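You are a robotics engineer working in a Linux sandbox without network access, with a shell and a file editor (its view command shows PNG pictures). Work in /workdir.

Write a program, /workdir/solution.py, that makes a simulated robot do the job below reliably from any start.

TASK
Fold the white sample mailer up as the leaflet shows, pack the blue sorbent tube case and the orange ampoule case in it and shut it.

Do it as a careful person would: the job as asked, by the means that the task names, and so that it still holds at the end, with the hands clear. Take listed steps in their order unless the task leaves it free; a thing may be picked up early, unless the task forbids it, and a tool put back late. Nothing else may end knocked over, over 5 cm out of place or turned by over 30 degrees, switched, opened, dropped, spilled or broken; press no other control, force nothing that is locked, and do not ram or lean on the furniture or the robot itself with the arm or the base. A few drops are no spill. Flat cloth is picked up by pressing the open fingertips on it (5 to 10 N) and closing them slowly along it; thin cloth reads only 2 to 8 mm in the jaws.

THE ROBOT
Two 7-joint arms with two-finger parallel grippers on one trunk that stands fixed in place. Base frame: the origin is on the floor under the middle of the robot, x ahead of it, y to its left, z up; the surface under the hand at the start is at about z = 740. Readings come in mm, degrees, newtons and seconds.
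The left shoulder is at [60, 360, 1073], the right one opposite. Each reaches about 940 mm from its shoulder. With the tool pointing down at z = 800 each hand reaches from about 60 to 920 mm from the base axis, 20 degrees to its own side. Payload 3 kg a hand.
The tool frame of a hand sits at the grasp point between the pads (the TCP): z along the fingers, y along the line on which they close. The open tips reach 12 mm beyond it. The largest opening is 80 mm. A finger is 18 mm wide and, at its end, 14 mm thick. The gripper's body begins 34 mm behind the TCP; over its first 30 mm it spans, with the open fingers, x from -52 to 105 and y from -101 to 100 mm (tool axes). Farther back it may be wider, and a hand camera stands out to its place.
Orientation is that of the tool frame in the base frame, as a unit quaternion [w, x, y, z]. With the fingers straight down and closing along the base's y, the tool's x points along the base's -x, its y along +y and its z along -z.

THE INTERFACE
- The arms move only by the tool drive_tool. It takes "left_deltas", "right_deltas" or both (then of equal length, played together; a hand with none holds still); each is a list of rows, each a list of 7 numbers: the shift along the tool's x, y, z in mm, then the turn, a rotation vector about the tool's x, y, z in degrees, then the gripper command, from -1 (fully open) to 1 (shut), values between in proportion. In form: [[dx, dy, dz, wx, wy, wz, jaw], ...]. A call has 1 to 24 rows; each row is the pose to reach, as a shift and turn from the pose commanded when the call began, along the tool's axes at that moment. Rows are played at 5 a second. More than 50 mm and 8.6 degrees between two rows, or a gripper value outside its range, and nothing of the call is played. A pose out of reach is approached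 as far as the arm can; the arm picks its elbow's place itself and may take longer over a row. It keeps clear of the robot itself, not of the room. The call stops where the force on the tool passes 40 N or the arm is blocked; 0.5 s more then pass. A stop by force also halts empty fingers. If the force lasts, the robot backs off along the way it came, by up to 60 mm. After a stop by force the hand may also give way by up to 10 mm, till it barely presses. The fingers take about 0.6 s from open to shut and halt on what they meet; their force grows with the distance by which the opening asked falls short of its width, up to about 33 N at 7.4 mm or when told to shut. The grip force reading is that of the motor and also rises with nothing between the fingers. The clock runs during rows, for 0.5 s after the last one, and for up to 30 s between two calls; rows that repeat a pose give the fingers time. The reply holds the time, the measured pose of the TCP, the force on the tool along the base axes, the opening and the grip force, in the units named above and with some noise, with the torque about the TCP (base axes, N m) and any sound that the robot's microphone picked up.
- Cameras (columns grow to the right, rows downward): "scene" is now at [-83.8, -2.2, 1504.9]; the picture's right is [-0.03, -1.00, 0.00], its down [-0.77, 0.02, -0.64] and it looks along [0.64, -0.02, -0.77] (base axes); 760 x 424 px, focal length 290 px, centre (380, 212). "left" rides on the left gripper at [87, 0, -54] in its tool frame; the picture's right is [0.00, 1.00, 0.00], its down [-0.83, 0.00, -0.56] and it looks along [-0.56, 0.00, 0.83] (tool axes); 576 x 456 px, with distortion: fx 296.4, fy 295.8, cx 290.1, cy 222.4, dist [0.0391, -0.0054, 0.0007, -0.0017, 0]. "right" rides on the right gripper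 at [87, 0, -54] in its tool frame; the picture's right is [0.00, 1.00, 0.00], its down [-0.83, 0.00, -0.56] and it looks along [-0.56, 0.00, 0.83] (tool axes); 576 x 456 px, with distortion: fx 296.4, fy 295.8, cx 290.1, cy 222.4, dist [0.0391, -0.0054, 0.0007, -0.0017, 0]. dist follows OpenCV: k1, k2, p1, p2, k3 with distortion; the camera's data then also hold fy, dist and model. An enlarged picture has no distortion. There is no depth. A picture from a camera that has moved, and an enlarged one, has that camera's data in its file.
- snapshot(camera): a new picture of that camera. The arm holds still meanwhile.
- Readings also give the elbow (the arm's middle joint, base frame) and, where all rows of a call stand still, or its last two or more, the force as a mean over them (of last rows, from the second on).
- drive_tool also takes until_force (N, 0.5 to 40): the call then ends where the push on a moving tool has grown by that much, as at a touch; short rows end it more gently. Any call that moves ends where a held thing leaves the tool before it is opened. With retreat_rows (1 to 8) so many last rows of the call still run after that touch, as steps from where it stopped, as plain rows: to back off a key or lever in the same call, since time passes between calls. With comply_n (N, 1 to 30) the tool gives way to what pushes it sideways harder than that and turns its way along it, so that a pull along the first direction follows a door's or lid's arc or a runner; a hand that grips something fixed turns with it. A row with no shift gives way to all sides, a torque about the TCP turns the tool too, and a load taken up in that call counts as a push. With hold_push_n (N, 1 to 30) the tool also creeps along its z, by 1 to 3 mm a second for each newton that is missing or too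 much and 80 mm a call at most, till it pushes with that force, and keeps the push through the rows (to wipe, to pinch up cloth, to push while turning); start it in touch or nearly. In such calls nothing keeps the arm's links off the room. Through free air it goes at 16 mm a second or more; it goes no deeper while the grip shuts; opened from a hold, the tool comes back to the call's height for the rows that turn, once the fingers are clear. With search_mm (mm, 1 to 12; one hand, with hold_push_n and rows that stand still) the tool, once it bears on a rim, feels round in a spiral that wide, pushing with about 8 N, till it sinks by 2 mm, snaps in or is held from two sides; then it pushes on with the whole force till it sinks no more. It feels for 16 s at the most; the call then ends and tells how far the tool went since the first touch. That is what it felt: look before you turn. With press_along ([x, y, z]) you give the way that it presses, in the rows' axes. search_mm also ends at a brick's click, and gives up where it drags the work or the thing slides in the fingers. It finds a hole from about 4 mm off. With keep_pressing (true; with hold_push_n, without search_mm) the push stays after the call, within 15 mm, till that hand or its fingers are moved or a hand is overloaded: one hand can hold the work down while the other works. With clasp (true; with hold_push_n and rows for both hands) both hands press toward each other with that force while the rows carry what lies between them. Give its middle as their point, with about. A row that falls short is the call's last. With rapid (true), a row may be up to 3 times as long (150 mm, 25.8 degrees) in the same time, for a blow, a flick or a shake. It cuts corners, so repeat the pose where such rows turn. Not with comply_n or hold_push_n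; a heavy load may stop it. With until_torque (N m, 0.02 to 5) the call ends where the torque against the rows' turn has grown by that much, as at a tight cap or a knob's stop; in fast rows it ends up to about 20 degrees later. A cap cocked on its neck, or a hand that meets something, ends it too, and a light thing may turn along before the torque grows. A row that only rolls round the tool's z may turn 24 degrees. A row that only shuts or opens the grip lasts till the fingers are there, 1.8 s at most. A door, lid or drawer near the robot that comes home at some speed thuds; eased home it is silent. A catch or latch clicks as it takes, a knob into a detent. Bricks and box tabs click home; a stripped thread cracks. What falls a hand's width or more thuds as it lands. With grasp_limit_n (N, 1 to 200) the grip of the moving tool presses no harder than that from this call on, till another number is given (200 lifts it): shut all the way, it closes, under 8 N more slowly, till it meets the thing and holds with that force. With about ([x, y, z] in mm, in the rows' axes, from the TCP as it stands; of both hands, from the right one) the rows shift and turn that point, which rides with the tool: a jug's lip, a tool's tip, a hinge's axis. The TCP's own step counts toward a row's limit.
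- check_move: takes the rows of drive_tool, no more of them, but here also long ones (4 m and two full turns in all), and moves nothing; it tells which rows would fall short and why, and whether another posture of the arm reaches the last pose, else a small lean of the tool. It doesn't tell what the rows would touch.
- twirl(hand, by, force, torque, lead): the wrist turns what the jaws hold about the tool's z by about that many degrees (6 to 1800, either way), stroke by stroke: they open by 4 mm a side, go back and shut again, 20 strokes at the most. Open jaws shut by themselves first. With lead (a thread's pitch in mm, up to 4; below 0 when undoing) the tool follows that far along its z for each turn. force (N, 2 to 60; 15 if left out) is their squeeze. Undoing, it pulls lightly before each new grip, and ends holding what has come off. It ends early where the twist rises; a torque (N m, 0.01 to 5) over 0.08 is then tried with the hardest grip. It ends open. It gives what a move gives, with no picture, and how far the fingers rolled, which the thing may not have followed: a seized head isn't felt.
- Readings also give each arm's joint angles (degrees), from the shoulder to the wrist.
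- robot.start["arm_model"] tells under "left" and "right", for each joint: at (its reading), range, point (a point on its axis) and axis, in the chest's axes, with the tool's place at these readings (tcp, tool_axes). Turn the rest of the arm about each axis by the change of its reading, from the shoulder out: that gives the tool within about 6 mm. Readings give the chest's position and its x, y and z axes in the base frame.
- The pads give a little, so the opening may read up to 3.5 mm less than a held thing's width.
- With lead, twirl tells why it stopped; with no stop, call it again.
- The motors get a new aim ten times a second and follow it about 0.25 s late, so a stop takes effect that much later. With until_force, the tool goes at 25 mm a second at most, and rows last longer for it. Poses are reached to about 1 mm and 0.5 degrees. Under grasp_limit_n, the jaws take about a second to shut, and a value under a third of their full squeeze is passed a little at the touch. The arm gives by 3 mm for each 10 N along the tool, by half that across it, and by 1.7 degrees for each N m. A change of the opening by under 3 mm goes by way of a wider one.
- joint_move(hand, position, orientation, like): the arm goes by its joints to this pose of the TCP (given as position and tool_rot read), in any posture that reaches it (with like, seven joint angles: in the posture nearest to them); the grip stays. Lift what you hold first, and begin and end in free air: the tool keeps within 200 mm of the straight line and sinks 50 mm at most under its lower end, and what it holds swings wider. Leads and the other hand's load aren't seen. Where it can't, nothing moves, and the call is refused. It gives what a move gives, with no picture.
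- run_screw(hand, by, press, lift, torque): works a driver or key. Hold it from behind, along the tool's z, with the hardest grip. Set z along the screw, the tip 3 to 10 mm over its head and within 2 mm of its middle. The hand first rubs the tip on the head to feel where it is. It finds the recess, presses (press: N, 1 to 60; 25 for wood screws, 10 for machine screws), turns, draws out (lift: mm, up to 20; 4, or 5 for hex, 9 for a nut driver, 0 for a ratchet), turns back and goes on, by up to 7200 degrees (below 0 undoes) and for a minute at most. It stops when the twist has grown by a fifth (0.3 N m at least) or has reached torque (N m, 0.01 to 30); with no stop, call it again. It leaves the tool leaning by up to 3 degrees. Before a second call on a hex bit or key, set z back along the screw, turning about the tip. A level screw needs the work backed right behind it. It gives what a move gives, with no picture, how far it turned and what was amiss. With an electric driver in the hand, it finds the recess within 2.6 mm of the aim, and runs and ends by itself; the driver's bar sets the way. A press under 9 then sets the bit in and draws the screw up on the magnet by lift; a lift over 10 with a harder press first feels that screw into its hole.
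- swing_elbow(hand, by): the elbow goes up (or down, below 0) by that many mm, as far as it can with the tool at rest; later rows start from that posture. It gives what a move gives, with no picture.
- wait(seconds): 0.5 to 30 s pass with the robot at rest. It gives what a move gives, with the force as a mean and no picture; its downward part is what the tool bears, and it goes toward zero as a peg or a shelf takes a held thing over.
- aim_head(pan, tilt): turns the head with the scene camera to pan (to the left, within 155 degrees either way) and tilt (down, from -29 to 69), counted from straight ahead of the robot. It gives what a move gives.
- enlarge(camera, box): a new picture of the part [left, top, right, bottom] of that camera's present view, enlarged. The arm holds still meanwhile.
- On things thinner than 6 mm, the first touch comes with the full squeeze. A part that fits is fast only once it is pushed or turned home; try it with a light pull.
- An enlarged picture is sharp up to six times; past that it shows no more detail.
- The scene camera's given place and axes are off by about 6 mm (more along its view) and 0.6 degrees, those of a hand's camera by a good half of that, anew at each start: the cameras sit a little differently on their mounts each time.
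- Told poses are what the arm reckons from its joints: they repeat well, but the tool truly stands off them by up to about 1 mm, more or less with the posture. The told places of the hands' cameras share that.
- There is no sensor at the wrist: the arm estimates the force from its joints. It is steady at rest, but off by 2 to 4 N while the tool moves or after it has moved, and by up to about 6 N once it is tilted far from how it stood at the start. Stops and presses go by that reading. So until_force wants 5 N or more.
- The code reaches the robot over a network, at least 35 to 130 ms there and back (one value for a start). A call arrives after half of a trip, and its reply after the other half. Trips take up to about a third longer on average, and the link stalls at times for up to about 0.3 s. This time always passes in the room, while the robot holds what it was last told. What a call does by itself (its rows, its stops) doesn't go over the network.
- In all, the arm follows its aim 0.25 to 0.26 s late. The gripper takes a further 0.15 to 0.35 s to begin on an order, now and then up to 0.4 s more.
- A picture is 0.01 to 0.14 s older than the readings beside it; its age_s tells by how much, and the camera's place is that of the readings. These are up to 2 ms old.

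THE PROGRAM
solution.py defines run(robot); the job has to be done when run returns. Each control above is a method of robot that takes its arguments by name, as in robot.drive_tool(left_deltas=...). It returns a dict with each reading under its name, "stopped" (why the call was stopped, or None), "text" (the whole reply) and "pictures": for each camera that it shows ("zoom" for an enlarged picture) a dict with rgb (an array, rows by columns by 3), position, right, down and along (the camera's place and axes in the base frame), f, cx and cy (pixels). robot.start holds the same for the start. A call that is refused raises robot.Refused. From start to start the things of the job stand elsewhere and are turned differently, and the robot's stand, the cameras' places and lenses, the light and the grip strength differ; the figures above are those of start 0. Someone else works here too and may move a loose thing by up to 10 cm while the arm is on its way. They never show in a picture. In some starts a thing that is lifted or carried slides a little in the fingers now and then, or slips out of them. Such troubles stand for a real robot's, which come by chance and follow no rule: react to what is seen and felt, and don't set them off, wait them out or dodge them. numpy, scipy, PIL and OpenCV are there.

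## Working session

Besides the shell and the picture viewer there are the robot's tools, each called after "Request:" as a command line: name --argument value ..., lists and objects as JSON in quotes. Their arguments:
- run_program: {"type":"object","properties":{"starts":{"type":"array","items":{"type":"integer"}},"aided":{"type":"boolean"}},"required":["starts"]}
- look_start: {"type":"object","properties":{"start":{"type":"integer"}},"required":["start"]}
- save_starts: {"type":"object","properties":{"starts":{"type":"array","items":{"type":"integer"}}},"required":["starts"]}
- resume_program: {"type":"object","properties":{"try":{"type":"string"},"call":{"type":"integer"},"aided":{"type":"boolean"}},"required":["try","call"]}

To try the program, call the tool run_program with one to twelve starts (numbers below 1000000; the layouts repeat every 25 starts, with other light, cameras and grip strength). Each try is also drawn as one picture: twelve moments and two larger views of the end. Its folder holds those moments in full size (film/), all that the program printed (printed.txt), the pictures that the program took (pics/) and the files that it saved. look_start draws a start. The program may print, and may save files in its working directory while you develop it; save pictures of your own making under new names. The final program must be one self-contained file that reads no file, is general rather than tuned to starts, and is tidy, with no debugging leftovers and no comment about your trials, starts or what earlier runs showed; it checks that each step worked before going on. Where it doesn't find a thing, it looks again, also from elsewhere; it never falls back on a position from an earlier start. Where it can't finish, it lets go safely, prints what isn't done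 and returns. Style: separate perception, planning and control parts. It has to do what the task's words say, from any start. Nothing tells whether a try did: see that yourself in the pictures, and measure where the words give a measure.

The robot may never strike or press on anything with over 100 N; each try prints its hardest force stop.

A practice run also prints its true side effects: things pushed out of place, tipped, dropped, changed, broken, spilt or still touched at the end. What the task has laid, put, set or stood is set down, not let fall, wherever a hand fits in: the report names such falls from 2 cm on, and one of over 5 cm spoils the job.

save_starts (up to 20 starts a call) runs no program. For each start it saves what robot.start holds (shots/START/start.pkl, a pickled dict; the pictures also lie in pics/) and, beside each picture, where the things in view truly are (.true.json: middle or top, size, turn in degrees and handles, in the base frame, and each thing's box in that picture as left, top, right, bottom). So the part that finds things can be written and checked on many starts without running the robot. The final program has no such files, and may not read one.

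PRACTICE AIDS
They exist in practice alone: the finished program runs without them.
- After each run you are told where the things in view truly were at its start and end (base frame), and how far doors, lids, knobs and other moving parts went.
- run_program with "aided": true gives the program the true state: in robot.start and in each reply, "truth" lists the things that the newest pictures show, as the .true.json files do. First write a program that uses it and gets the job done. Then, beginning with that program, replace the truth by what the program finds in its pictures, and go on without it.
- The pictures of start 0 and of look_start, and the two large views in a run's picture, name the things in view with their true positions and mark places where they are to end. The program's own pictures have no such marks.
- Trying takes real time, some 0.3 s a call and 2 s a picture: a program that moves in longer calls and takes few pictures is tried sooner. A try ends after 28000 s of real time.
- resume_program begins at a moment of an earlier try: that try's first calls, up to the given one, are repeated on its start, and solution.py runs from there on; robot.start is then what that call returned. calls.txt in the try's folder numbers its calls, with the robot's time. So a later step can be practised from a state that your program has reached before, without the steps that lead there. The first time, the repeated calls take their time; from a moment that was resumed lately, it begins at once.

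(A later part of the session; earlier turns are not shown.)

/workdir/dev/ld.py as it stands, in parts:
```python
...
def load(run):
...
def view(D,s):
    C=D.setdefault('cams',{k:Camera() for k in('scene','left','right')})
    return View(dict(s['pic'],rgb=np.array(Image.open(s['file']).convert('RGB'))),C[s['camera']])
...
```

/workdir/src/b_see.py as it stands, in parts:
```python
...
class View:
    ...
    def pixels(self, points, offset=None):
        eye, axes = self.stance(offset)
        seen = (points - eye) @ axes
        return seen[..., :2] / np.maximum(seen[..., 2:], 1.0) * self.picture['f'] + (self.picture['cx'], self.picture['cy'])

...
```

```bash
cd /workdir && cat src/d_moves.py
```

```text
# ---------------------------------------------------------------- control: holding and shifting the mailer

FRONT, BACK = 88.0, 87.0
HOLD, SW = 7.0, 8.0


class SlotGrip:
    """Two fingertips spread in the floor's slots, to slide the flat blank."""

    def __init__(self, hand, side, way):
        self.hand, self.side, self.way = hand, side, way

    def pose(self, box, height=0.0, gap=54.0):
        return box.pose((self.side * 86.75 + self.way * 0.3, 0, height), attitude(90 - 90 * self.way, -40), gap,
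                        (-TIP, 0, 12))

    def take(self, hands, box, look):
        hands.travel(self.hand, self.pose(box, 60, 43), 900)
        box = look(box)
        hands.lower(self.hand, self.pose(box, 12, 43))
        hands.move(self.hand, self.pose(box, -2, 43), step=2)
        hands.grip(self.hand, 54)
        return box

    def shift(self, hands, frames):
        hands.move(self.hand, *[self.pose(frame) for frame in frames])

    def release(self, hands):
        hands.grip(self.hand, 43)
        hands.lift(self.hand, 12)


class WallGrip:
    """Fingers shut on a standing wall."""

    def take(self, hands, box, look):
        hands.travel(self.hand, self.pose(box, 60).opened(38), 990)
        box = look(box)
        hands.lower(self.hand, self.pose(box).opened(38))
        hands.grip(self.hand, 0)
        hands.expect(self.hand, *self.thickness, 'the wall')
        return box

    def hold(self, hands, box, look):
        box = self.take(hands, box, look)
        hands.move(self.hand, self.pose(box, -2))
        return box

    def shift(self, hands, frames):
        hands.move(self.hand, *[self.pose(frame, 1) for frame in frames], self.pose(frames[-1]), carrying=True)

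    def release(self, hands):
        hands.move(self.hand, hands.at[self.hand].shifted(Z * 1.5))
        hands.grip(self.hand, 30)
        hands.lift(self.hand, 60)


class FrontGrip(WallGrip):
    thickness = (1.0, 6.0)

    def __init__(self, hand, u=60.0, lean=20.0):
        self.hand, self.u, self.lean = hand, u, lean

    def pose(self, box, height=0.0):
        point = (SIDE[self.hand] * self.u, -54 - 33 * cosd(FRONT), CARD / 2 + 33 * sind(FRONT) + height)
        return box.pose(point, turn(X, 90 - FRONT) @ sided(self.hand, 0, self.lean), 0)


class FlankGrip(WallGrip):
    hand, thickness = 'left', (6.0, 12.0)

    def pose(self, box, height=0.0):
        return box.pose((-89.8, -32, 42 + height), attitude(270, 25), 0)


def shift_mailer(hands, box, look, grip, goal):
    box = grip.take(hands, box, look)
    count = int(max(abs(wrap(goal.yaw - box.yaw)) / 4, np.linalg.norm(goal.o - box.o) / 10)) + 1
    grip.shift(hands, [box.toward(goal, k / count) for k in range(count + 1)])
    grip.release(hands)


# ---------------------------------------------------------------- control: front and back wall

def press_pose(box, u, v, height, heading, lean, gap=80.0):
    """Open fingers on a flat panel."""
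    return box.pose((u, v, height), attitude(heading, lean), gap, (TIP, 0, 12))


def press_floor(hands, hand, box, look, way, lean):
    """Holds the blank down, leaning toward the back (way = 1) or the front (-1)."""
    def at(height):
        return press_pose(box, 0, way * 10, height, way * 90, lean)
    hands.travel(hand, at(60), 900)
    box = look(box)
    hands.lower(hand, at(12))
    hands.move(hand, at(-HOLD), step=2)
    return look(box)


def edge_pose(box, length, u, angle, inset, thick, depth, lean, roll=0.0, twist=0.0):
    """A fingertip at the free edge of a flap that hinges at v = -54 and is raised by `angle`."""
    reach, under = length - inset, CARD / 2 - thick
    point = (u, -54 - reach * cosd(angle) - under * sind(angle), CARD / 2 + reach * sind(angle) - under * cosd(angle))
    pose = box.pose(point, attitude(-90, lean, roll) @ turn(Z, twist), 40, (-TIP, -u, 12 - depth))
    return Pose(pose.p, pose.R @ turn(Z, 180), 40) if length > 100 else pose


def walk_under(hands, hand, box, length):
    """One finger feels for the edge and rubs it up; the other steps under it and leans in."""
    push = 3.0 if length < 100 else 2.2

    def at(u, rise, depth, lean, roll, twist):
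        return edge_pose(box, length, u, rise * 58.5 / length, push, min(rise / 7, 2), depth, lean, roll, twist)
    start = edge_pose(box, length, 34, 0, -8, 0, 0, 0, 0, -3)
    hands.travel(hand, start.shifted(Z * 12), 900)
    hands.move(hand, start, step=4)
    for _ in range(5):
        hands.move(hand, at(34, 0, 0, 0, 0, -3), step=2)
        missing = 2.6 - hands.lag(hand) @ box.R[:, 1]
        if not abs(missing) > 0.4:
            break
        box = box.moved(v=missing)
    else:
        raise Trouble('the edge of the flap was not felt')
    hands.move(hand, *[at(34, rise, 0, 0, 0.85 * rise, -3) for rise in (1, 3, 5, 7)])
    hands.move(hand, at(34, 7, 0, 0, 6, -1.5), at(34, 7, 0, 0, 6, 0))
    hands.move(hand, at(-34, 7, 7.1, 0, 6, 1.5), at(-34, 7, 7.1, 0, 6, 3))
    hands.move(hand, *[at(-34, rise, 7.1, lean, roll, twist)
                       for rise, lean, roll, twist in ((8, 3, 3, 3), (10, 8, 0, 3), (13, 14, 0, 1.5), (16, 20, 0, 0))],
               swing=SW)
    return box


def raise_front(hands, box, look):
    def under(*angles):
        return [edge_pose(box, 58.5, -34, angle, 2, 2, 7.1, 20) for angle in angles]

    def behind(*angles):
        return [edge_pose(box, 58.5, 0, angle, 8, 0, 0, 20) for angle in angles]
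    box = press_floor(hands, 'right', box, look, 1, 20)
    box = walk_under(hands, 'left', box, 58.5)
    hands.move('left', *under(*range(20, 61, 5)), *behind(*range(70, 106, 5), 90, 75),
               edge_pose(box, 58.5, 0, 45, -8, 0, 8, 20))
    hands.lift('right', 15)
    hands.move('right', press_pose(box, 0, 95, 12, 90, 15))
    hands.move('right', press_pose(box, 0, 95, -4, 90, 15), step=4)
    hands.move('left', *under(50, 60), *behind(*range(70, 146, 5)))
    hands.wait(8)
    hands.move('left', *behind(*range(135, 74, -10)), behind(70)[0].shifted(box.R @ vec(0, -15, 30)))
    hands.lift('right', 15)


def lid_push_pose(box, angle, reach=198.0):
    """The fingertips behind the back wall and lid, which are raised together by `angle`."""
    point = (0, 54 + reach * cosd(angle) + CARD / 2 * sind(angle), CARD / 2 * (1 - cosd(angle)) + reach * sind(angle))
    return box.pose(point, attitude(-90, -np.clip(105 - angle, 28, 58)), 40, (TIP, 0, 12))


def raise_back(hands, box, look):
    def push(angles, reach=lambda angle: 198.0):
        return [lid_push_pose(box, angle, reach(angle)) for angle in angles]
    box = press_floor(hands, 'left', box, look, -1, 15)
    behind = walk_under(hands, 'right', box.moved(yaw=180), 215.5)
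    box = behind.moved(yaw=-180)
    hands.move('right', *[edge_pose(behind, 215.5, -34, angle, 1, 1, 7.1, lean)
                          for angle, lean in zip(np.linspace(4.7, 10, 16), np.linspace(22.4, 58, 16))])
    hands.move('right', edge_pose(behind, 215.5, -34, 10, 1, 1, 22, 58), step=4)
    hands.move('right', *push(range(11, 36, 3), lambda angle: np.interp(angle, (10, 35), (195, 198))))
    hands.move('right', *push(range(39, 80, 4)), *push(range(71, 22, -8)))
    hands.lift('left', 15)
    hands.travel('left', press_pose(box, 178, 0, 12, 0, 20, 60), 880)
    hands.move('left', press_pose(box, 178, 0, -6, 0, 20, 60), step=4)
    hands.move('right', *push(range(29, 112, 4)))
    hands.move('right', *push(range(114, 131, 4)),
               *[lid_push_pose(box, 130 + (198 - reach) / 20, reach) for reach in range(190, 69, -10)])
    hands.move('right', *push(range(138, 153, 2), lambda angle: 70.0))
    hands.wait(20)
    hands.move('right', *push(range(150, 104, -5), lambda angle: 70 + (152 - angle) * 2.7), *push(range(100, 74, -5)))
    hands.lift('left', 15)


# ---------------------------------------------------------------- control: ears and side walls

def touch_pose(box, point, normal, R, gap=0.0, finger=0):
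    """The foremost corner of the shut tips, or of one finger, at `point` of a panel with this normal."""
    half, into = vec(TIP, 7.0 if finger else 14.0, 0), -normal @ R
    spot = half * np.tanh(3 * into)
    spot += into * (np.abs(into) @ half - into @ spot) + vec(0, finger * (gap / 2 + 7), 12)
    return box.pose(point + normal * CARD / 2, R, gap, spot)


def stand_off(hands, hand, box):
    """Up out of the box and out to the side, where the hand can turn clear of the lid."""
    here = hands.at[hand]
    u, v, height = box.local(here.p)
    hands.move(hand, *[Pose(box.world(point), here.R, here.gap)
                       for point in ((u, min(v, -20), max(height, 100)), (SIDE[hand] * 200, -20, 140))])


def held(work, hand):
    """The step in which `hand` does some work while the other holds the front wall."""
    def step(hands, box, look):
        grip = FrontGrip(other(hand))
        box = look(grip.hold(hands, box, look))
        work(hands, hand, box)
        stand_off(hands, hand, box)
        grip.release(hands)
    return step


def ear_pose(box, hand, wall, stand, angle, R, height, gap=0.0, reach=35.0):
    """The tips on the outside of an ear of the front (wall = -1) or back (1) wall."""
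    side, tilt = SIDE[hand], turn(X, wall * (stand - 90))
    point = vec(side * 90, wall * 54, CARD / 2) + tilt @ vec(side * reach * cosd(angle), -wall * reach * sind(angle), height)
    return touch_pose(box, point, tilt @ vec(side * sind(angle), wall * cosd(angle), 0), R, gap, side if gap else 0)


def fold_front_ear(hands, hand, box):
    def arc(angles):
        return [ear_pose(box, hand, -1, FRONT, angle, sided(hand, 270, 0, -15), 30) for angle in angles]
    hands.travel(hand, arc([-25])[0], 900)
    hands.move(hand, *arc(range(-10, 151, 10)))
    hands.wait(8)
    hands.move(hand, *arc(range(135, 74, -15)), arc([75])[0].shifted(Z * 50))


def fold_back_ear(hands, hand, box):
    """A first stroke from the side brings the ear out from under the wing, a second from above creases it."""
    def beside(angles):
        return [ear_pose(box, hand, 1, 88, a, sided(hand, 180, -54, np.interp(a, (-20, 40), (-10, 0))), 33,
                         np.interp(a, (-10, 50), (80, 32)), np.interp(a, (-45, -10), (42, 35))) for a in angles]

    def above(angles):
        return [ear_pose(box, hand, 1, 85, a, sided(hand, np.interp(a, (80, 120), (268, 260)),
                                                    np.interp(a, (30, 100), (32, 18)),
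                                                    np.interp(a, (80, 150), (-8, -1))), 36) for a in angles]
    out, forward = box.R @ vec(SIDE[hand], 0, 0), box.R @ vec(0, -50, 50)
    first = beside([-45])[0]
    hands.travel(hand, first.shifted(45 * out + 10 * Z), 880)
    hands.move(hand, first, step=15)
    hands.move(hand, *beside(range(-30, 91, 10)), *beside(range(75, 29, -15)))
    hands.move(hand, hands.at[hand].shifted(60 * out + 10 * Z))
    stand_off(hands, hand, box)
    first = above([28])[0]
    hands.travel(hand, first.shifted(60 * out + forward), 880)
    hands.move(hand, first.shifted(forward), first.shifted(Z * 35), first, step=15)
    hands.move(hand, *above(range(40, 151, 10)))
    hands.wait(8)
    hands.move(hand, *above(range(135, 74, -15)), above([75])[0].shifted(box.R @ vec(0, -25, 45)))


def feel_ear(hands, hand, box, wall):
    """Makes sure, by a pinch, that an ear stands folded in."""
    pose = box.pose((SIDE[hand] * 90, wall * 22, 36), sided(hand, 270, 25 if wall > 0 else 0), 50)
    hands.move(hand, pose.backed(45))
    hands.lower(hand, pose)
    hands.grip(hand, 0)
    hands.expect(hand, 1.0, 5.0, 'the ear')
    hands.grip(hand, 30)
    hands.move(hand, hands.at[hand].backed(45))


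def fold_ears(hands, hand, box):
    fold_front_ear(hands, hand, box)
    feel_ear(hands, hand, box, -1)
    stand_off(hands, hand, box)
    fold_back_ear(hands, hand, box)
    feel_ear(hands, hand, box, 1)


def true_back_wall(hands, hand, box):
    """Presses the back ear down, which pulls the back wall upright."""
    def on_ear(stand, above=0.0):
        point = vec(SIDE[hand] * 91, 54, CARD / 2) + turn(X, stand - 90) @ vec(0, -38, 47.5 + above)
        return box.pose(point, sided(hand, 270, 20), 0, (0, 0, 12))
    clear = on_ear(90, 12).shifted(box.R @ vec(0, -20, 40))
    hands.travel(hand, clear.shifted(box.R @ vec(SIDE[hand] * 80, -20, 0)), 880)
    hands.move(hand, clear, on_ear(82, 25), on_ear(82, 4), step=15)
    hands.move(hand, *[on_ear(stand) for stand in (84, 87, 90, 92, 92)])
    hands.move(hand, on_ear(90, 4), on_ear(90, 12), clear, step=10)
    stand_off(hands, hand, box)


def raise_side(hands, hand, box):
    """The holding hand tips the box, so that the other can get under the side flap and stand it up."""
    def under(angle, R):
        point = vec(side * (93.2 + 105 * cosd(angle)), 0, CARD / 2 + 105 * sind(angle))
        return touch_pose(box, point, vec(side * sind(angle), 0, -cosd(angle)), R)
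    side, holder, beside = SIDE[hand], other(hand), sided(hand, 180, -48)
    level = hands.at[holder]
    tipped = (level.shifted(Z * 2).swung(box.world((0, 54, 0)), box.R[:, 0], -4)
              .swung(box.world((-side * 219, 0, 0)), box.R[:, 1], -side * 8))
    hands.travel(hand, box.pose((side * 245, 0, 40), beside, 0), 900)
    hands.move(holder, tipped, step=10, swing=3)
    hands.move(hand, box.pose((side * 225, 0, 29), beside, 0), box.pose((side * 202, 0, 27), beside, 0), step=15)
    hands.move(holder, level, step=10, swing=3)
    hands.move(hand, *[under(angle, beside) for angle in range(20, 63, 6)],
               *[under(62, beside @ turn(Z, -side * spin)) for spin in range(6, 91, 7)])
    hands.move(hand, *[under(angle, sided(hand, 270, 0, np.interp(angle, (62, 90), (-48, -35))))
                       for angle in range(66, 91, 6)])


def roll_side_in(hands, hand, box):
    """Rolls the inner wall over the ears, squeezes it home and presses its tabs into the slots."""
    def over(angle, gap, reach):
        normal = vec(side * cosd(angle), 0, sind(angle))
        point = vec(side * (89.8 - reach * sind(angle)), 0, 58 + reach * cosd(angle)) + 3.45 * normal
        return touch_pose(box, point, normal, sided(hand, 270, 0, np.interp(angle, (0, 90), (-35, -15))), gap, side)

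    def astride(gap, height, outer=None, roll=0.0):
        """Centred on the finished wall, or with the outer pad at u = `outer`."""
        return box.pose((side * (90.0 if outer is None else outer - gap / 2), 0, height), sided(hand, 270, 0, roll), gap)
    side = SIDE[hand]
    hands.move(hand, *[over(angle, 0, 45 - angle / 18) for angle in range(10, 51, 10)])
    hands.move(hand, *[over(50, gap, 42) for gap in (10, 20, 30, 40, 44, 44)])
    hands.move(hand, *[over(angle, 44, 40) for angle in range(60, 91, 10)])
    hands.move(hand, astride(44, 40, 98, -10), astride(44, 22, 96.5), step=5, swing=3)
    hands.move(hand, *[astride(gap, 19, 95.5) for gap in (36, 28, 20, 20)])
    clicks = hands.clicks
    for squeeze in (7, 0, 5, 8, 0, 3):
        hands.move(hand, *[astride(gap, 19) for gap in (14, 14, squeeze, squeeze, squeeze)])
        hands.move(hand, *[astride(squeeze, height) for height in (16, 13, 10, 8, 8)])
        hands.move(hand, *[astride(14, height) for height in (8, 8, 8, 12, 16, 12, 8, 8)])
        if hands.clicks > clicks:
            break
    hands.move(hand, *[astride(30, height) for height in (16, 12, 8, 8, 14, 22)])
    hands.lift(hand, 60)
    hands.expect_click(clicks)


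def fold_side(hands, hand, box):
    true_back_wall(hands, hand, box)
    raise_side(hands, hand, box)
    roll_side_in(hands, hand, box)


# ---------------------------------------------------------------- control: the lid

LID = 104.7


def fold_wing(hands, hand, box):
    side, tilt = SIDE[hand], turn(X, BACK - 90)
    R, out = tilt @ sided(hand, 0, 70), box.R @ vec(side, 0, 0)

    def behind(angle):
        point = vec(side * 82.3, 54, CARD / 2) + tilt @ vec(side * 36 * cosd(angle), -36 * sind(angle), 112)
        return touch_pose(box, point, tilt @ vec(side * sind(angle), cosd(angle), 0), R, 60, side)

    def astride(gap):
        return box.pose(vec(side * 58, 54, CARD / 2) + tilt @ vec(0, -CARD / 2, 112), R, gap)
    hands.travel(hand, behind(-25).shifted(50 * out), 900)
    hands.move(hand, behind(-25), *[behind(angle) for angle in range(-10, 131, 10)], step=20)
    hands.move(hand, astride(50), astride(30))
    hands.grip(hand, 4)
    hands.expect(hand, 4.8, 9.0, 'the wing')
    hands.wait(1)
    hands.grip(hand, 60)
    hands.move(hand, hands.at[hand].shifted(100 * out), step=15)


def lid_point(slope, reach, above=0.0):
    """A point on the lid, which stands at `slope` (0 lies open behind the box, 180 is shut)."""
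    return vec(0, 54 + 59 * cosd(BACK) + reach * cosd(slope) + above * sind(slope),
               CARD / 2 + 59 * sind(BACK) + reach * sind(slope) - above * cosd(slope))


def fold_tuck(hands, hand, box):
    """Holds the tuck flap upright and swings the lid back under it, which creases the flap and opens the box."""
    def at(slope, bend, gap=0.0):
        point = lid_point(slope, LID) + vec(35, 43 * cosd(slope + bend), 43 * sind(slope + bend))
        return box.pose(point, turn(X, slope + bend - 90) @ sided(hand, 0, 5), gap)
    hands.travel(hand, at(BACK, 0, 70).shifted(Z * 40), 1020)
    hands.lower(hand, at(BACK, 0, 70))
    hands.grip(hand, 0)
    hands.expect(hand, 1.0, 5.0, 'the tuck flap')
    hands.move(hand, *[at(slope, BACK - slope) for slope in range(82, -23, -4)])
    hands.wait(15)
    hands.move(hand, *[at(slope, bend) for slope, bend in zip(np.linspace(-22, 20, 10), np.linspace(108, 68, 10))])
    hands.grip(hand, 40)
    hands.lift(hand, 60)


def flank_held(work):
    """The step in which the right hand does some work while the left holds its side wall."""
    def step(hands, box, look):
        grip = FlankGrip()
        work(hands, 'right', look(grip.hold(hands, box, look)))
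        grip.release(hands)
    return step


def shut_lid(hands, box, look):
    def hooked(slope, reach=85.0, u=62.0, lean=None, front=None):
        """The rear fingertip on the back of the lid; the other finger wide open, or at v = `front`."""
        point = lid_point(slope, reach, CARD / 2) + vec(u, 0, 0)
        lean = np.interp(slope, (40, 96, 100), (85, 10, 0)) if lean is None else lean
        gap = 80.0 if front is None else point[1] - front
        return box.pose(point, turn(X, min(slope - 90, 0)) @ attitude(0, lean), gap, (0, -gap / 2, 12))

    def on(slope, reach, front=None):
        return hooked(slope, reach, 15, 0, front)

    def on_flank(depth):
        pose = box.pose((-94.6, 0, 61.9), sided('left', 0, 40), 64, (1, 0, 12))
        return pose.shifted(box.R @ vec(sind(20), 0, -cosd(20)) * depth)
    hands.travel('left', on_flank(-40), 900)
    box = look(box)
    hands.move('left', on_flank(-20), on_flank(7), step=5)
    box = look(box)
    hands.travel('right', hooked(90, u=140, lean=40), 930)
    hands.move('right', *[hooked(slope, u=125, lean=np.interp(slope, (40, 90), (85, 40))) for slope in range(84, 11, -6)])
    hands.move('right', hooked(12), step=15)
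    hands.move('right', *[hooked(slope) for slope in range(16, 97, 4)])
    hands.move('right', *[hooked(slope, np.interp(slope, (96, 120, 140, 148), (85, 80, 70, 66)),
                                 np.interp(slope, (100, 132), (62, 15))) for slope in range(100, 149, 4)])
    hands.move('right', *[on(148, reach, front) for reach, front in zip(np.linspace(66, 55, 9), np.linspace(-80, -39, 9))],
               *[on(148, 55, -39)] * 2)
    hands.move('right', *[on(slope, 55, np.interp(slope, (148, 155, 164), (-39, -42, -46))) for slope in range(150, 165, 2)])
    hands.move('right', *[on(164, 55, front) for front in (-56, -66, -76, -76)], *[on(slope, 55) for slope in range(166, 177, 2)])
    hands.lift('right', 20)
    hands.move('right', on(165, 88), *[on(slope, 90) for slope in (169, 173, 176, 179, 182, 182)], step=10)
    hands.wait(15)
    hands.lift('right', 30)
    hands.move('left', on_flank(-40), step=8)


# ---------------------------------------------------------------- control: the cases

def stow_pose(box, level):
    """The left hand in the box, holding a case that is to lie at the height `level`."""
    return box.pose((0, 4, max(23.0, level + 10)), sided('left', 0, 0, 7), 0)


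def stow(hands, box, look, level=CARD, width=46.0):
    hands.travel('left', stow_pose(box, level).shifted(Z * 60), 830)
    box = look(box)
    hands.expect('left', width - 6, width + 4, 'the case')
    hands.lower('left', stow_pose(box, level))
    hands.grip('left', width + 8)
    hands.lift('left', 70)
```

```bash
cd /workdir && ls; ls dev; cat dev/ld.py dev/ev.py dev/sm.py dev/lg.py; ls -d */ | head -30; ls tries* 2>/dev/null | tail -20
```

```text
dev
last.sh
mk.sh
mont.py
ov.png
pics
runs
shots
show.py
solution.py
src
src_mech0
src_old1
src_v2
start0
tops.png
v.png
v2.png
vis.py
arm.py
bm.py
cl.py
dry.py
dry2.py
dry_from.py
e1.py
ears.py
ev.py
geo.py
lay.py
ld.py
lg.py
lib.py
opt1.py
opt2.py
p1.py
pe.py
pl.py
res.pkl
sm.py
t1.py
t2.py
t3.py
top.py
tops.py
import sys,glob,pickle,json,os
from PIL import Image
for f in 'a_base b_model b_see b_table b_eyes c_hands d_moves e_plan f_steps g_job'.split(): exec(open(f'/workdir/src/{f}.py').read())
np.set_printoptions(precision=1,suppress=True,linewidth=200)
def load(run):
    d=glob.glob(f'/workdir/runs/{run}')[0]; D=pickle.load(open(d+'/log.pkl','rb'))
    F=sorted(glob.glob(d+'/pics/*.png')); F=[f for f in F if not os.path.basename(f).startswith('000_')]
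    Z_=[f for f in F if 'zoom' in f]; k=0
    for s in D['shots']:
        if s is D['shots'][0]: s['file']=[f for f in F if 'scene' in f][-1] if any('scene' in f for f in F) else None; continue
        s['file']=Z_[k] if k<len(Z_) else None; k+=1
    off=[s['offset'] for s in D['shots'] if 'offset' in s]; D['offset']=off[-1] if off else np.zeros(6); D['dir']=d; D['match']=(k,len(Z_))
    return D
def view(D,s):
    C=D.setdefault('cams',{k:Camera() for k in('scene','left','right')})
    return View(dict(s['pic'],rgb=np.array(Image.open(s['file']).convert('RGB'))),C[s['camera']])
def calib(D):
    S=D['shots']; v=view(D,S[1]); b0=search_mailer(v,Shape(),Frame(620,-200,0),260,180)
    V=[view(D,S[k]) for k in(5,2,3,4)]; P=[fit_mailer(v,Shape(),search_mailer(v,Shape(),b0,36,6)) for v in V]; ag=[v.agreement(Shape(),p)[0] for v,p in zip(V,P)]
    box,D['cams']['scene'].offset,D['cams']['right'].offset=fit_cameras(V,P)
    return b0,box,ag
L_={}; exec(open('/workdir/src/x_lib.py').read().split('class Spy')[0],globals())
exec(open('/workdir/dev/ld.py').read())
for run in sys.argv[1:]:
    D=load(run); t=time.time(); b0,box,ag=calib(D); T=truth_frame(D['shots'][5]['truth'],box); E=lambda b,T:np.r_[T.local(b.o)[:2],wrap(b.yaw-T.yaw)]
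    print(run,'first',E(b0,T),'cal',E(box,T),np.round(ag,2).tolist(),D['cams']['scene'].offset,D['cams']['scene'].card,D['cams']['scene'].table,f'{time.time()-t:.0f}s'); out=[]; seen=set()
    for s in D['shots']:
        if 'true' not in s: continue
        T=Frame(*s['true']); sh=Shape(s['angles']); v=view(D,s); b=fit_mailer(v,sh,T.moved(2,-2,0,0.7)); a=v.agreement(sh,b); e=E(b,T)
        out.append((s['n'],s['tag'],e,a))
    e=np.array([o[2] for o in out]); a=np.array([o[3] for o in out]); print('   n',len(e),'mean',e.mean(0),'sd',e.std(0),'agree min',a[:,0].min().round(2),'holes max',a[:,1].max().round(2))
    print('   ',' | '.join(f'{n} {t} {e} {a[0]:.2f} {a[1]:.2f}' for n,t,e,a in out if np.abs(e*(1,1,2)).max()>2 or a[0]<0.25 or a[1]>0.03)[:900])
import sys,glob,pickle,re
for d in sorted(glob.glob(f'/workdir/runs/{sys.argv[1]}_*'),key=lambda s:int(s.split('start')[-1])):
    if len(sys.argv)>2 and d.split('start')[-1] not in sys.argv[2:]: continue
    D=pickle.load(open(d+'/log.pkl','rb')); print('==',d.split('/')[-1]); seen=set()
    for r in D['log']:
        for l in r['text'].split('\n'):
            if 'out of reach' in l or l.startswith('stopped'):
                k=l[:80]
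                if k in seen: continue
                seen.add(k); print(' ',r['n'],r['tag'],':',re.sub(r'\(the readings.*','',l).replace('approached as far as the arm can','').replace('the force on the tool passed its limit','force')[:260])
import sys,glob,pickle,numpy as np
np.set_printoptions(precision=1,suppress=True,linewidth=200)
exec(open('/workdir/src/a_base.py').read())
d=glob.glob(f'/workdir/runs/{sys.argv[1]}*')[0]; D=pickle.load(open(d+'/log.pkl','rb')); a,b=int(sys.argv[2]),int(sys.argv[3])
for r in D['log']:
    if a<=r['n']<=b:
        S=[s for s in D['shots'] if s['n']<r['n'] and 'true' in s]; B=Frame(*S[-1]['true']) if S else Frame(0,0,0)
        t=''
        for h in HANDS:
            w,x,y,z=r[h+'_tool_rot']; R=Rotation.from_quat([x,y,z,w]).as_matrix(); p=np.array(r[h+'_position'])
            if p[2]<1030: t+=f" {h[0]}{B.local(p+12*R[:,2])} F{np.array(r[h+'_force'])@B.R} g{r[h+'_finger_gap']:.1f}"+(f" q{np.round(r[h+'_joint angles']).astype(int)}" if len(sys.argv)>4 else '')
        print(r['n'],f"{r['t']:.0f}",t,'STOP' if r['stopped'] else '')
dev/
pics/
runs/
shots/
src/
src_mech0/
src_old1/
src_v2/
start0/
```

View /workdir/start0/pics/000_scene.png

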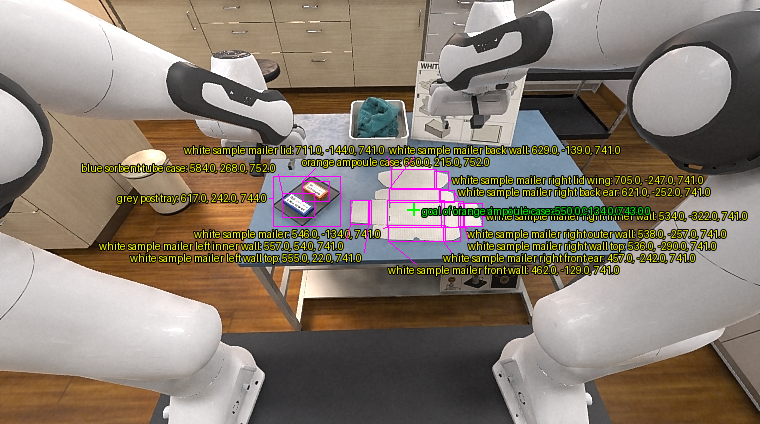

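```bash
cd /workdir && ls runs | tail -30; cat > dev/c1.py <<'E'
exec(open('/workdir/dev/ld.py').read())
ims=[]
for d in sorted(glob.glob('/workdir/runs/046_*')):
    D=load(os.path.basename(d)); S=D['shots']; v=view(D,S[1])
    s=S[6] if len(S)>6 else S[1]; v=view(D,s); T=s['truth']
    c=[t for k,t in T.items() if 'case' in k and 'goal' not in k]
    if not c: print(d,'none',s['tag'],list(T)[:3]); continue
    p=v.pixels(np.mean([t['centre'] for t in c],0)); rgb=v.picture['rgb']; x,y=np.int32(p)
    print(d[-8:],rgb.shape,round(v.picture['f']),p,[(t['name'][:4],np.round(t['centre']),t['yaw']) for t in c])
    P=np.pad(rgb,((80,80),(80,80),(0,0))); im=P[y+20:y+140,x:x+160]
    M=np.zeros_like(P); M[80:-80,80:-80][v.colour['blue']]=(0,0,255); M[80:-80,80:-80][v.colour['orange']]=(255,128,0)
    ims.append(cv2.resize(np.vstack([im,M[y+20:y+140,x:x+160]]),None,fx=1.5,fy=1.5))
while len(ims)%6: ims.append(ims[0]*0)
Image.fromarray(np.vstack([np.hstack(ims[i:i+6]) for i in range(0,len(ims),6)])).save('/workdir/v.png')
E
python3 dev/c1.py
```

```text
039_start0
040_start0
041_start0
042_start0
043_start11
043_start17
044_start18
044_start26
044_start27
044_start31
044_start38
044_start40
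045_start0
046_start0
046_start1
046_start11
046_start13
046_start16
046_start2
046_start21
046_start24
046_start3
046_start6
046_start7
046_start9
047_start0
047_start24
048_start24
049_start16
049_start24
6_start0 (424, 760, 3) 572 [155.2 196. ] [('blue', array([584., 268., 752.]), 52.0), ('oran', array([650., 215., 752.]), 52.0)]
6_start1 (424, 760, 3) 571 [172.9 139.1] [('blue', array([733., 247., 752.]), 61.0), ('oran', array([807., 207., 752.]), 61.0)]
_start11 (424, 760, 3) 574 [305.1 210. ] [('blue', array([604.,  18., 752.]), -43.0), ('oran', array([546., -43., 752.]), -43.0)]
_start13 (424, 760, 3) 572 [195.7 134.1] [('blue', array([835., 170., 752.]), -98.0), ('oran', array([752., 182., 752.]), -98.0)]
_start16 (424, 760, 3) 573 [245.1 179.7] [('blue', array([688.,  91., 752.]), -83.0), ('oran', array([604.,  81., 752.]), -83.0)]
6_start2 (424, 760, 3) 567 [207.6 124.3] [('blue', array([854., 158., 752.]), -109.0), ('oran', array([774., 186., 752.]), -109.0)]
_start21 (424, 760, 3) 572 [248.4 134. ] [('blue', array([807.,  69., 752.]), -114.0), ('oran', array([730., 103., 752.]), -114.0)]
_start24 (424, 760, 3) 573 [201.3 182.9] [('blue', array([643., 133., 752.]), 152.0), ('oran', array([683., 207., 752.]), 152.0)]
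6_start3 (424, 760, 3) 568 [193.1 178.2] [('blue', array([623., 193., 752.]), 58.0), ('oran', array([695., 149., 752.]), 58.0)]
6_start6 (424, 760, 3) 583 [211.9 195.9] [('blue', array([616., 188., 752.]), -2.0), ('oran', array([613., 104., 752.]), -2.0)]
6_start7 (424, 760, 3) 578 [231.  121.9] [('blue', array([854.,  98., 752.]), -101.0), ('oran', array([771., 114., 752.]), -101.0)]
6_start9 (424, 760, 3) 508 [199.4 157.6] [('blue', array([642., 120., 752.]), -73.0), ('oran', array([561.,  96., 752.]), -73.0)]
```

View /workdir/v.png

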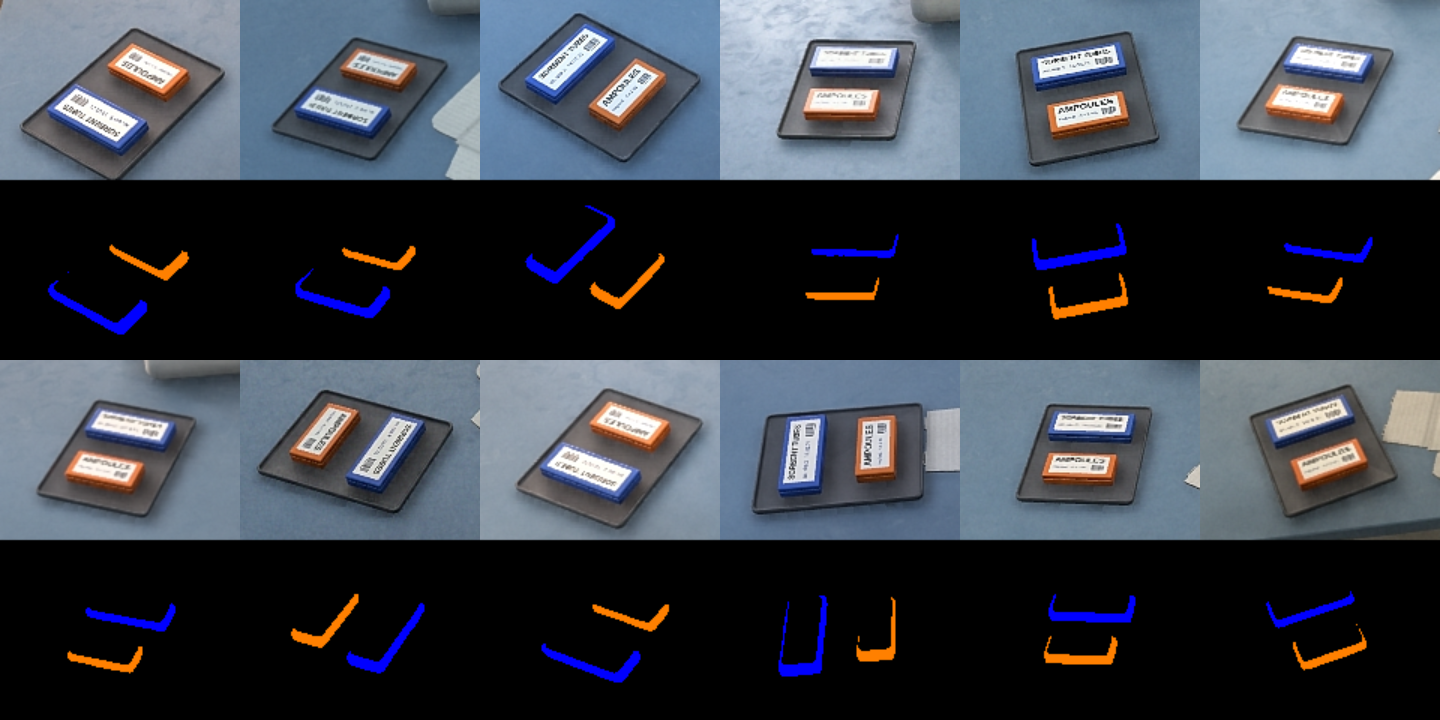

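```bash
cd /workdir && ls runs/046_start6 runs/046_start6/film; tail -22 runs/046_start6/notes.txt | cut -c1-170; python3 - <<'E'
exec(open('/workdir/dev/ld.py').read())
D=load('046_start6')
for s in D['shots']:
    c=[(t['name'][:4],t['centre'],t['yaw'],t.get('foot_top_z')) for k,t in s['truth'].items() if ('case' in k or 'tray' in k) and 'goal' not in k]
    if c and s['n']>400: print(s['n'],os.path.basename(s['file']),c)
print([t for k,t in D['shots'][6]['truth'].items() if 'mailer' not in k and 'wall' not in k][:6])
E
```

```text
runs/046_start6:
calls.txt
film
film.png
log.pkl
notes.txt
pics
printed.txt
solution.py

runs/046_start6/film:
00_0s.png
01_17s.png
02_60s.png
03_85s.png
04_117s.png
05_193s.png
06_251s.png
07_347s.png
08_427s.png
09_528s.png
10_736s.png
11_783s.png
[0] go
[17] cal [-0.5 -0.7] -0.2
[18] shift right [ 611. -169.  -94.] [ 646. -256. -118.] 1004.0
[23] > stopped in row 8 (right hand): the force on the tool passed its limit at 40 N (the readings are from after the
[27] drift [ 49.1  27.1 -10.6] front wall
[27] shift right [ 635. -220. -104.] [ 660. -140. -180.] 1004.0
[36] drift [ 1.1 -3.   3.5] front wall
[60] t=122 front wall ok F24 
[89] t=208 back wall ok F21 rbe=-17
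[89] shift left [ 662. -138. -176.] [ 600. -200.  -90.] 1002.0
[139] t=329 left ears ok F8 F=83 rbe=-17
[177] t=422 right ears ok F7 F=83 rfe=87 rbe=86
[205] > heard: click, click
[215] t=497 right side wall ok F24 ro=90 rt=88 ri=91
[240] > heard: click, click
[250] t=568 left side wall ok F20 B=90
[272] t=614 left wing ok F11 
[292] t=658 right wing ok F6 rw=97
[313] t=717 tuck flap ok F5 
[335] > stopped in row 3 (left hand): the force on the tool changed by as much as was asked; the commanded pose now li
[342] > stopped in row 3 (left hand): the force on the tool changed by as much as was asked; the commanded pose now li
[346] drift [ 0.5  2.9 -0.5] packing
[{'name': 'blue sorbent tube case', 'centre': [616.0, 188.0, 752.0], 'size': [112.0, 46.0, 16.0], 'yaw': -2.0, 'tilt': 0, 'foot_top_z': [744.0, 760.0]}, {'name': 'white sample mailer inside', 'top': [615.0, -169.0, 743.0], 'size': [142.0, 81.0], 'yaw': -94.0}, {'name': 'orange ampoule case', 'centre': [613.0, 104.0, 752.0], 'size': [90.0, 44.0, 16.0], 'yaw': -2.0, 'tilt': 0, 'foot_top_z': [744.0, 760.0]}, {'name': 'white sample mailer right front ear', 'centre': [521.0, -277.0, 741.0], 'handles': [[524.0, -295.0, 741.0]], 'moves': 'turns', 'axis': [-1.0, 0.07, 0.0], 'pivot': [521.0, -253.0, 741.0], 'now': -0.0, 'shut_open': [90.0, 0.0]}, {'name': 'grey post tray', 'centre': [614.0, 146.0, 744.0], 'size': [150.0, 190.0, 9.0], 'yaw': -2.0, 'tilt': 0, 'foot_top_z': [740.0, 749.0]}, {'name': 'white sample mailer right back ear', 'centre': [685.0, -288.0, 741.0], 'handles': [[680.0, -306.0, 741.0]], 'moves': 'turns', 'axis': [-1.0, 0.07, 0.0], 'pivot': [689.0, -264.0, 741.0], 'now': 0.0, 'shut_open': [90.0, 0.0]}]
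```

```bash
cd /workdir && python3 - <<'E'
exec(open('/workdir/dev/ld.py').read())
D=load('046_start6')
for s in D['shots']:
    c=[(t['name'][:4],t['centre'],t['yaw'],t.get('foot_top_z')) for k,t in s['truth'].items() if ('case' in k or 'tray' in k) and 'goal' not in k]
    if c and s['n']>300: print(s['n'],os.path.basename(s['file']),c)
E
tail -8 runs/046_start6/printed.txt | cut -c1-400; ls runs/046_start6/pics | tail -8
```

```text
313 359_zoom.png [('blue', [616.0, 188.0, 752.0], -2.0, [744.0, 760.0]), ('oran', [613.0, 104.0, 752.0], -2.0, [744.0, 760.0]), ('grey', [614.0, 146.0, 744.0], -2.0, [740.0, 749.0])]
314 360_zoom.png [('blue', [616.0, 188.0, 752.0], -2.0, [744.0, 760.0]), ('oran', [613.0, 104.0, 752.0], -2.0, [744.0, 760.0]), ('grey', [614.0, 146.0, 744.0], -2.0, [740.0, 749.0])]
320 366_zoom.png [('blue', [606.0, -200.0, 825.0], -90.0, [814.0, 836.0]), ('oran', [613.0, 104.0, 752.0], -2.0, [744.0, 760.0])]
325 372_zoom.png [('blue', [606.0, -200.0, 751.0], -90.0, [743.0, 759.0]), ('oran', [613.0, 104.0, 752.0], -2.0, [744.0, 760.0]), ('grey', [614.0, 146.0, 744.0], -2.0, [740.0, 749.0])]
332 379_zoom.png [('blue', [606.0, -200.0, 751.0], -90.0, [743.0, 759.0]), ('oran', [608.0, 181.0, 752.0], -7.0, [744.0, 760.0]), ('grey', [614.0, 146.0, 744.0], -2.0, [740.0, 749.0])]
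333 380_zoom.png [('blue', [606.0, -200.0, 751.0], -90.0, [743.0, 759.0]), ('oran', [608.0, 181.0, 752.0], -7.0, [744.0, 760.0]), ('grey', [614.0, 146.0, 744.0], -2.0, [740.0, 749.0])]
339 386_zoom.png [('blue', [607.0, -200.0, 751.0], -90.0, [743.0, 759.0]), ('oran', [608.0, 181.0, 752.0], -7.0, [744.0, 760.0]), ('grey', [614.0, 146.0, 744.0], -2.0, [740.0, 749.0])]
340 387_zoom.png [('blue', [607.0, -200.0, 751.0], -90.0, [743.0, 759.0]), ('oran', [608.0, 181.0, 752.0], -7.0, [744.0, 760.0]), ('grey', [614.0, 146.0, 744.0], -2.0, [740.0, 749.0])]
346 394_zoom.png [('blue', [610.0, -200.0, 751.0], -90.0, [743.0, 759.0]), ('oran', [608.0, 181.0, 752.0], -7.0, [744.0, 760.0]), ('grey', [614.0, 146.0, 744.0], -2.0, [740.0, 749.0])]
front wall: the right arm was stopped: stopped in row 8 (right hand): the force on the tool passed its limit at 40 N (the readings are from after the 
[27] drift [ 49.1  27.1 -10.6] front wall
packing: the case is not in the fingers
packing: the left arm was stopped: stopped in row 3 (left hand): the force on the tool changed by as much as was asked; the commanded pose now lies on
packing: the left arm was stopped: stopped in row 3 (left hand): the force on the tool changed by as much as was asked; the commanded pose now lies on
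TROUBLE the packing is not done
real 1188
380_zoom.json
380_zoom.png
386_zoom.json
386_zoom.png
387_zoom.json
387_zoom.png
394_zoom.json
394_zoom.png
```

View /workdir/runs/046_start6/film/11_783s.png

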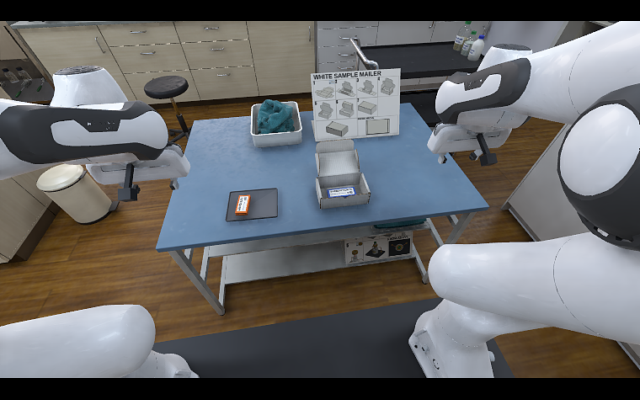

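```bash
cd /workdir && python3 - <<'E'
import pickle,glob
n=0
for d in sorted(glob.glob('runs/046_*')):
    D=pickle.load(open(d+'/log.pkl','rb'))
    for r in D['log']:
        if 'out of reach' in r['text'] and n<4:
            n+=1; print(d,r['n'],r['stopped'],[l for l in r['text'].split('\n') if not l.startswith(('left_','right_','chest','head'))]); break
print(D['log'][5].keys())
E
cat dev/cl.py; sed -n 1,60p dev/geo.py
```

```text
runs/046_start0 122 None ['t: 300.9', 'left hand out of reach, approached as far as the arm can: row 12 (row 12: the arm would meet the other arm; short by 4.0 mm and 1.0 degrees)', "left joints allow a turn about the tool's z of: [40.0, -10.0]"]
runs/046_start1 120 None ['t: 291.8', 'left hand out of reach, approached as far as the arm can: row 12 (row 12: the arm would meet the other arm; short by 3.0 mm and 1.0 degrees)', "left joints allow a turn about the tool's z of: [50.0, -20.0]"]
runs/046_start11 52 None ['t: 93.1', 'left hand out of reach, approached as far as the arm can: row 16 (row 16: the arm would meet the other arm; short by 9.0 mm and 1.0 degrees)', "left joints allow a turn about the tool's z of: [30.0, -30.0]", 'stops so far: 1, the hardest at 40 N']
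runs/046_start13 143 None ['t: 339.7', 'left hand out of reach, approached as far as the arm can: row 12 (row 12: the arm would meet the other arm; short by 4.0 mm and 1.0 degrees)', "left joints allow a turn about the tool's z of: [300.0, -60.0]", 'stops so far: 2, the hardest at 40 N']
dict_keys(['stopped', 'text', 't', 'left_position', 'left_tool_rot', 'left_force', 'left_ft_torque', 'left_finger_gap', 'left_grip_force', 'left_joint angles', 'left_elbow', 'right_position', 'right_tool_rot', 'right_force', 'right_ft_torque', 'right_finger_gap', 'right_grip_force', 'right_joint angles', 'right_elbow', "right joints allow a turn about the tool's z of", 'chest position', 'chest axes', 'head pan, tilt', 'n', 'tag'])
# arm-arm clearance by my model at logged calls
import sys,glob; sys.path.insert(0,'/workdir/dev')
from geo import *
def cl(r):
    qs={h:np.array(r[h+'_joint angles']) for h in ARM}; P={h:(np.array(r[h+'_position']),q2R(r[h+'_tool_rot']),r[h+'_finger_gap']) for h in ARM}
    S={h:arm_spheres(ARM[h],q) for h,q in qs.items()}; a,b=S['left'],S['right']
    M=np.linalg.norm(a[:,None,:3]-b[None,:,:3],axis=2)-a[:,3:]-b[:,3]; i=np.unravel_index(M.argmin(),M.shape)
    o=check(P,None,None,qs)
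    return M.min(),tuple(map(int,i)),o['hands'],o['arms'][0]
if __name__=='__main__':
  for d in sorted(glob.glob(f'/workdir/runs/{sys.argv[1]}*')):
    D=pickle.load(open(d+'/log.pkl','rb')); L=[]
    for r in D['log']:
        if np.linalg.norm(np.array(r['left_position'])-r['right_position'])<260: L.append((cl(r),r['n'],r['tag'],'meet' in r['text']))
    f=lambda x:f"{x[1]} {x[2]} {'MEET' if x[3] else ''} sph{x[0][0]:.0f}{x[0][1]} hands{x[0][2][0]:.0f} {x[0][2][1]} arms{x[0][3]:.0f}"
    print(d[-8:],[f(x) for x in L if x[3]][:1],'| ok:',f(min([x for x in L if not x[3]],key=lambda x:x[0][2][0])),'|',f(min([x for x in L if not x[3]],key=lambda x:x[0][0])))
import sys,warnings; sys.path.insert(0,'/workdir/dev'); warnings.simplefilter('ignore')
from arm import *
from PIL import Image,ImageDraw
def mirror(o,su=1,sv=1): return [(u*su,v*sv) for u,v in o]
def rect(u0,u1,v0,v1): return [(u0,v0),(u1,v0),(u1,v1),(u0,v1)]
EAR=[(90,110.5),(115,109),(139.5,95),(139.5,61),(135.5,57),(90,57)]
PAN={'base':(None,(0,0),(1,0),rect(-93.2,93.2,-54,54)),
 'F':('base',(0,-54),(0,-1),rect(-90,90,-112.5,-54)),'B':('base',(0,54),(0,1),rect(-90,90,54,113)),
 'L':('B',(0,113),(0,1),rect(-82.3,82.3,113,217.7)),'T':('L',(0,217.7),(0,1),[(-77.5,217.7),(77.5,217.7),(77.5,250),(71,263),(56,269.5),(-56,269.5),(-71,263),(-77.5,250)])}
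for s,n in((-1,'l'),(1,'r')):
    PAN[n+'fe']=('F',(90*s,0),(s,0),mirror(EAR,s,-1)); PAN[n+'be']=('B',(90*s,0),(s,0),mirror(EAR,s))
    PAN[n+'o']=('base',(93.2*s,0),(s,0),mirror(rect(93.2,152.3,-55.5,55.5),s)); PAN[n+'t']=(n+'o',(152.3*s,0),(s,0),mirror(rect(152.3,159.2,-51.7,51.7),s))
    PAN[n+'i']=(n+'t',(159.2*s,0),(s,0),mirror([(159.2,-51.7),(216,-48.5),(219,-39),(219,39),(216,48.5),(159.2,51.7)],s))
    PAN[n+'w']=('L',(82.3*s,0),(s,0),mirror([(82.3,115),(100,122),(118,137),(132,159),(132,193),(82.3,210)],s))
def panels(ang):
    T={}
    for n,(par,h,d,o) in PAN.items():
        R,t=T[par] if par else (np.eye(3),np.zeros(3))
        r=rot(np.cross(A(*d,0),Z),ang.get(n,0)); h=A(*h,1.4); T[n]=(R@r,t+R@(h-r@h))
    return T
def grid_in(o,d=5):
    o=np.array(o,np.float32); u,v=np.meshgrid(np.arange(o[:,0].min(),o[:,0].max(),d),np.arange(o[:,1].min(),o[:,1].max(),d))
    P=[p for p in np.c_[u.ravel(),v.ravel()] if cv2.pointPolygonTest(o,(float(p[0]),float(p[1])),False)>0]
    for a,b in zip(o,np.roll(o,-1,0)): P+=list(np.linspace(a,b,int(np.linalg.norm(b-a)/3)+2))
    P=np.array(P); return np.c_[P,np.full(len(P),1.4)]
PP={n:grid_in(v[3]) for n,v in PAN.items()}
def hand_boxes(g):
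    B={'body':(-20,20,-102,102,46,112),'top':(-32,32,-45,45,85,125),'block':(-52,-20,-17,17,56,95),'cam':(76,112,-14,14,61,94),'stalk':(20,85,-7,7,80,112),'l7':(-44,44,-44,44,115,170),'knob':(-22,22,-100,100,112,160)}
    for s,n in((1,'+'),(-1,'-')):
        for k,(w,x,h0,h1) in enumerate(((14,8.9,0,14),(19,9.5,14,26),(26,10.5,26,46))):
            y=sorted((s*g/2,s*(g/2+w))); B[f'f{n}{k}']=(-x,x,*y,h0,h1)
    return {n:(A(b[0]+b[1],b[2]+b[3],24-b[4]-b[5])/2,A(b[1]-b[0],b[3]-b[2],b[5]-b[4])/2) for n,b in B.items()}
def sdf(P,p,R,g,fingers=True):
    Q=(P-p)@R; best=(1e9,None,0)
    for n,(c,e) in hand_boxes(g).items():
        if n[0]=='f' and (not fingers or (fingers=='upper' and n[2]!='2')): continue
        if n=='l7': q=np.c_[np.hypot(Q[:,0],Q[:,1])-44,np.abs(Q[:,2]-c[2])-e[2]]
        else: q=np.abs(Q-c)-e
        d=np.linalg.norm(np.maximum(q,0),axis=1)+np.minimum(q.max(1),0); i=d.argmin()
        if d[i]<best[0]: best=(d[i],n,i)
    return best
_hp={}
def hand_pts(g):
    g=round(g/4)*4
    if g not in _hp:
        P=[];N=[]
        for n,(c,e) in hand_boxes(g).items():
            if n=='l7': q=np.array([(44*cosd(a),44*sind(a),z) for a in range(0,360,15) for z in(-e[2],0,e[2])])
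            else:
                q=np.stack(np.meshgrid(*[np.linspace(-x,x,max(2,int(x/5)+1)) for x in e]),-1).reshape(-1,3); q=q[(np.abs(np.abs(q)-e)<1e-6).sum(1)>=2]
            P.append(c+q); N+=[n]*len(q)
        _hp[g]=np.vstack(P),N
    return _hp[g]
def arm_spheres(a,q):
    t,R,P,Ax=a.fk(q); z=R[:,2]; j7=t-z*207; S=[]
    for k in np.linspace(-10,40,3): S.append((*(j7-z*k),46))
    for k in np.linspace(0,1,4): S.append((*(j7+(P[5]-j7)*k),50))
    sg=1 if a.h=='left' else -1
    for k in (-20,30,80): S.append((*(P[5]+BULGE*sg*Ax[5]*k),50))
    for k in np.linspace(.25,1,6): S.append((*(P[5]+(P[3]-P[5])*k+BULGE*sg*Ax[5]*60*max(0,1-k*1.6)),58))
```

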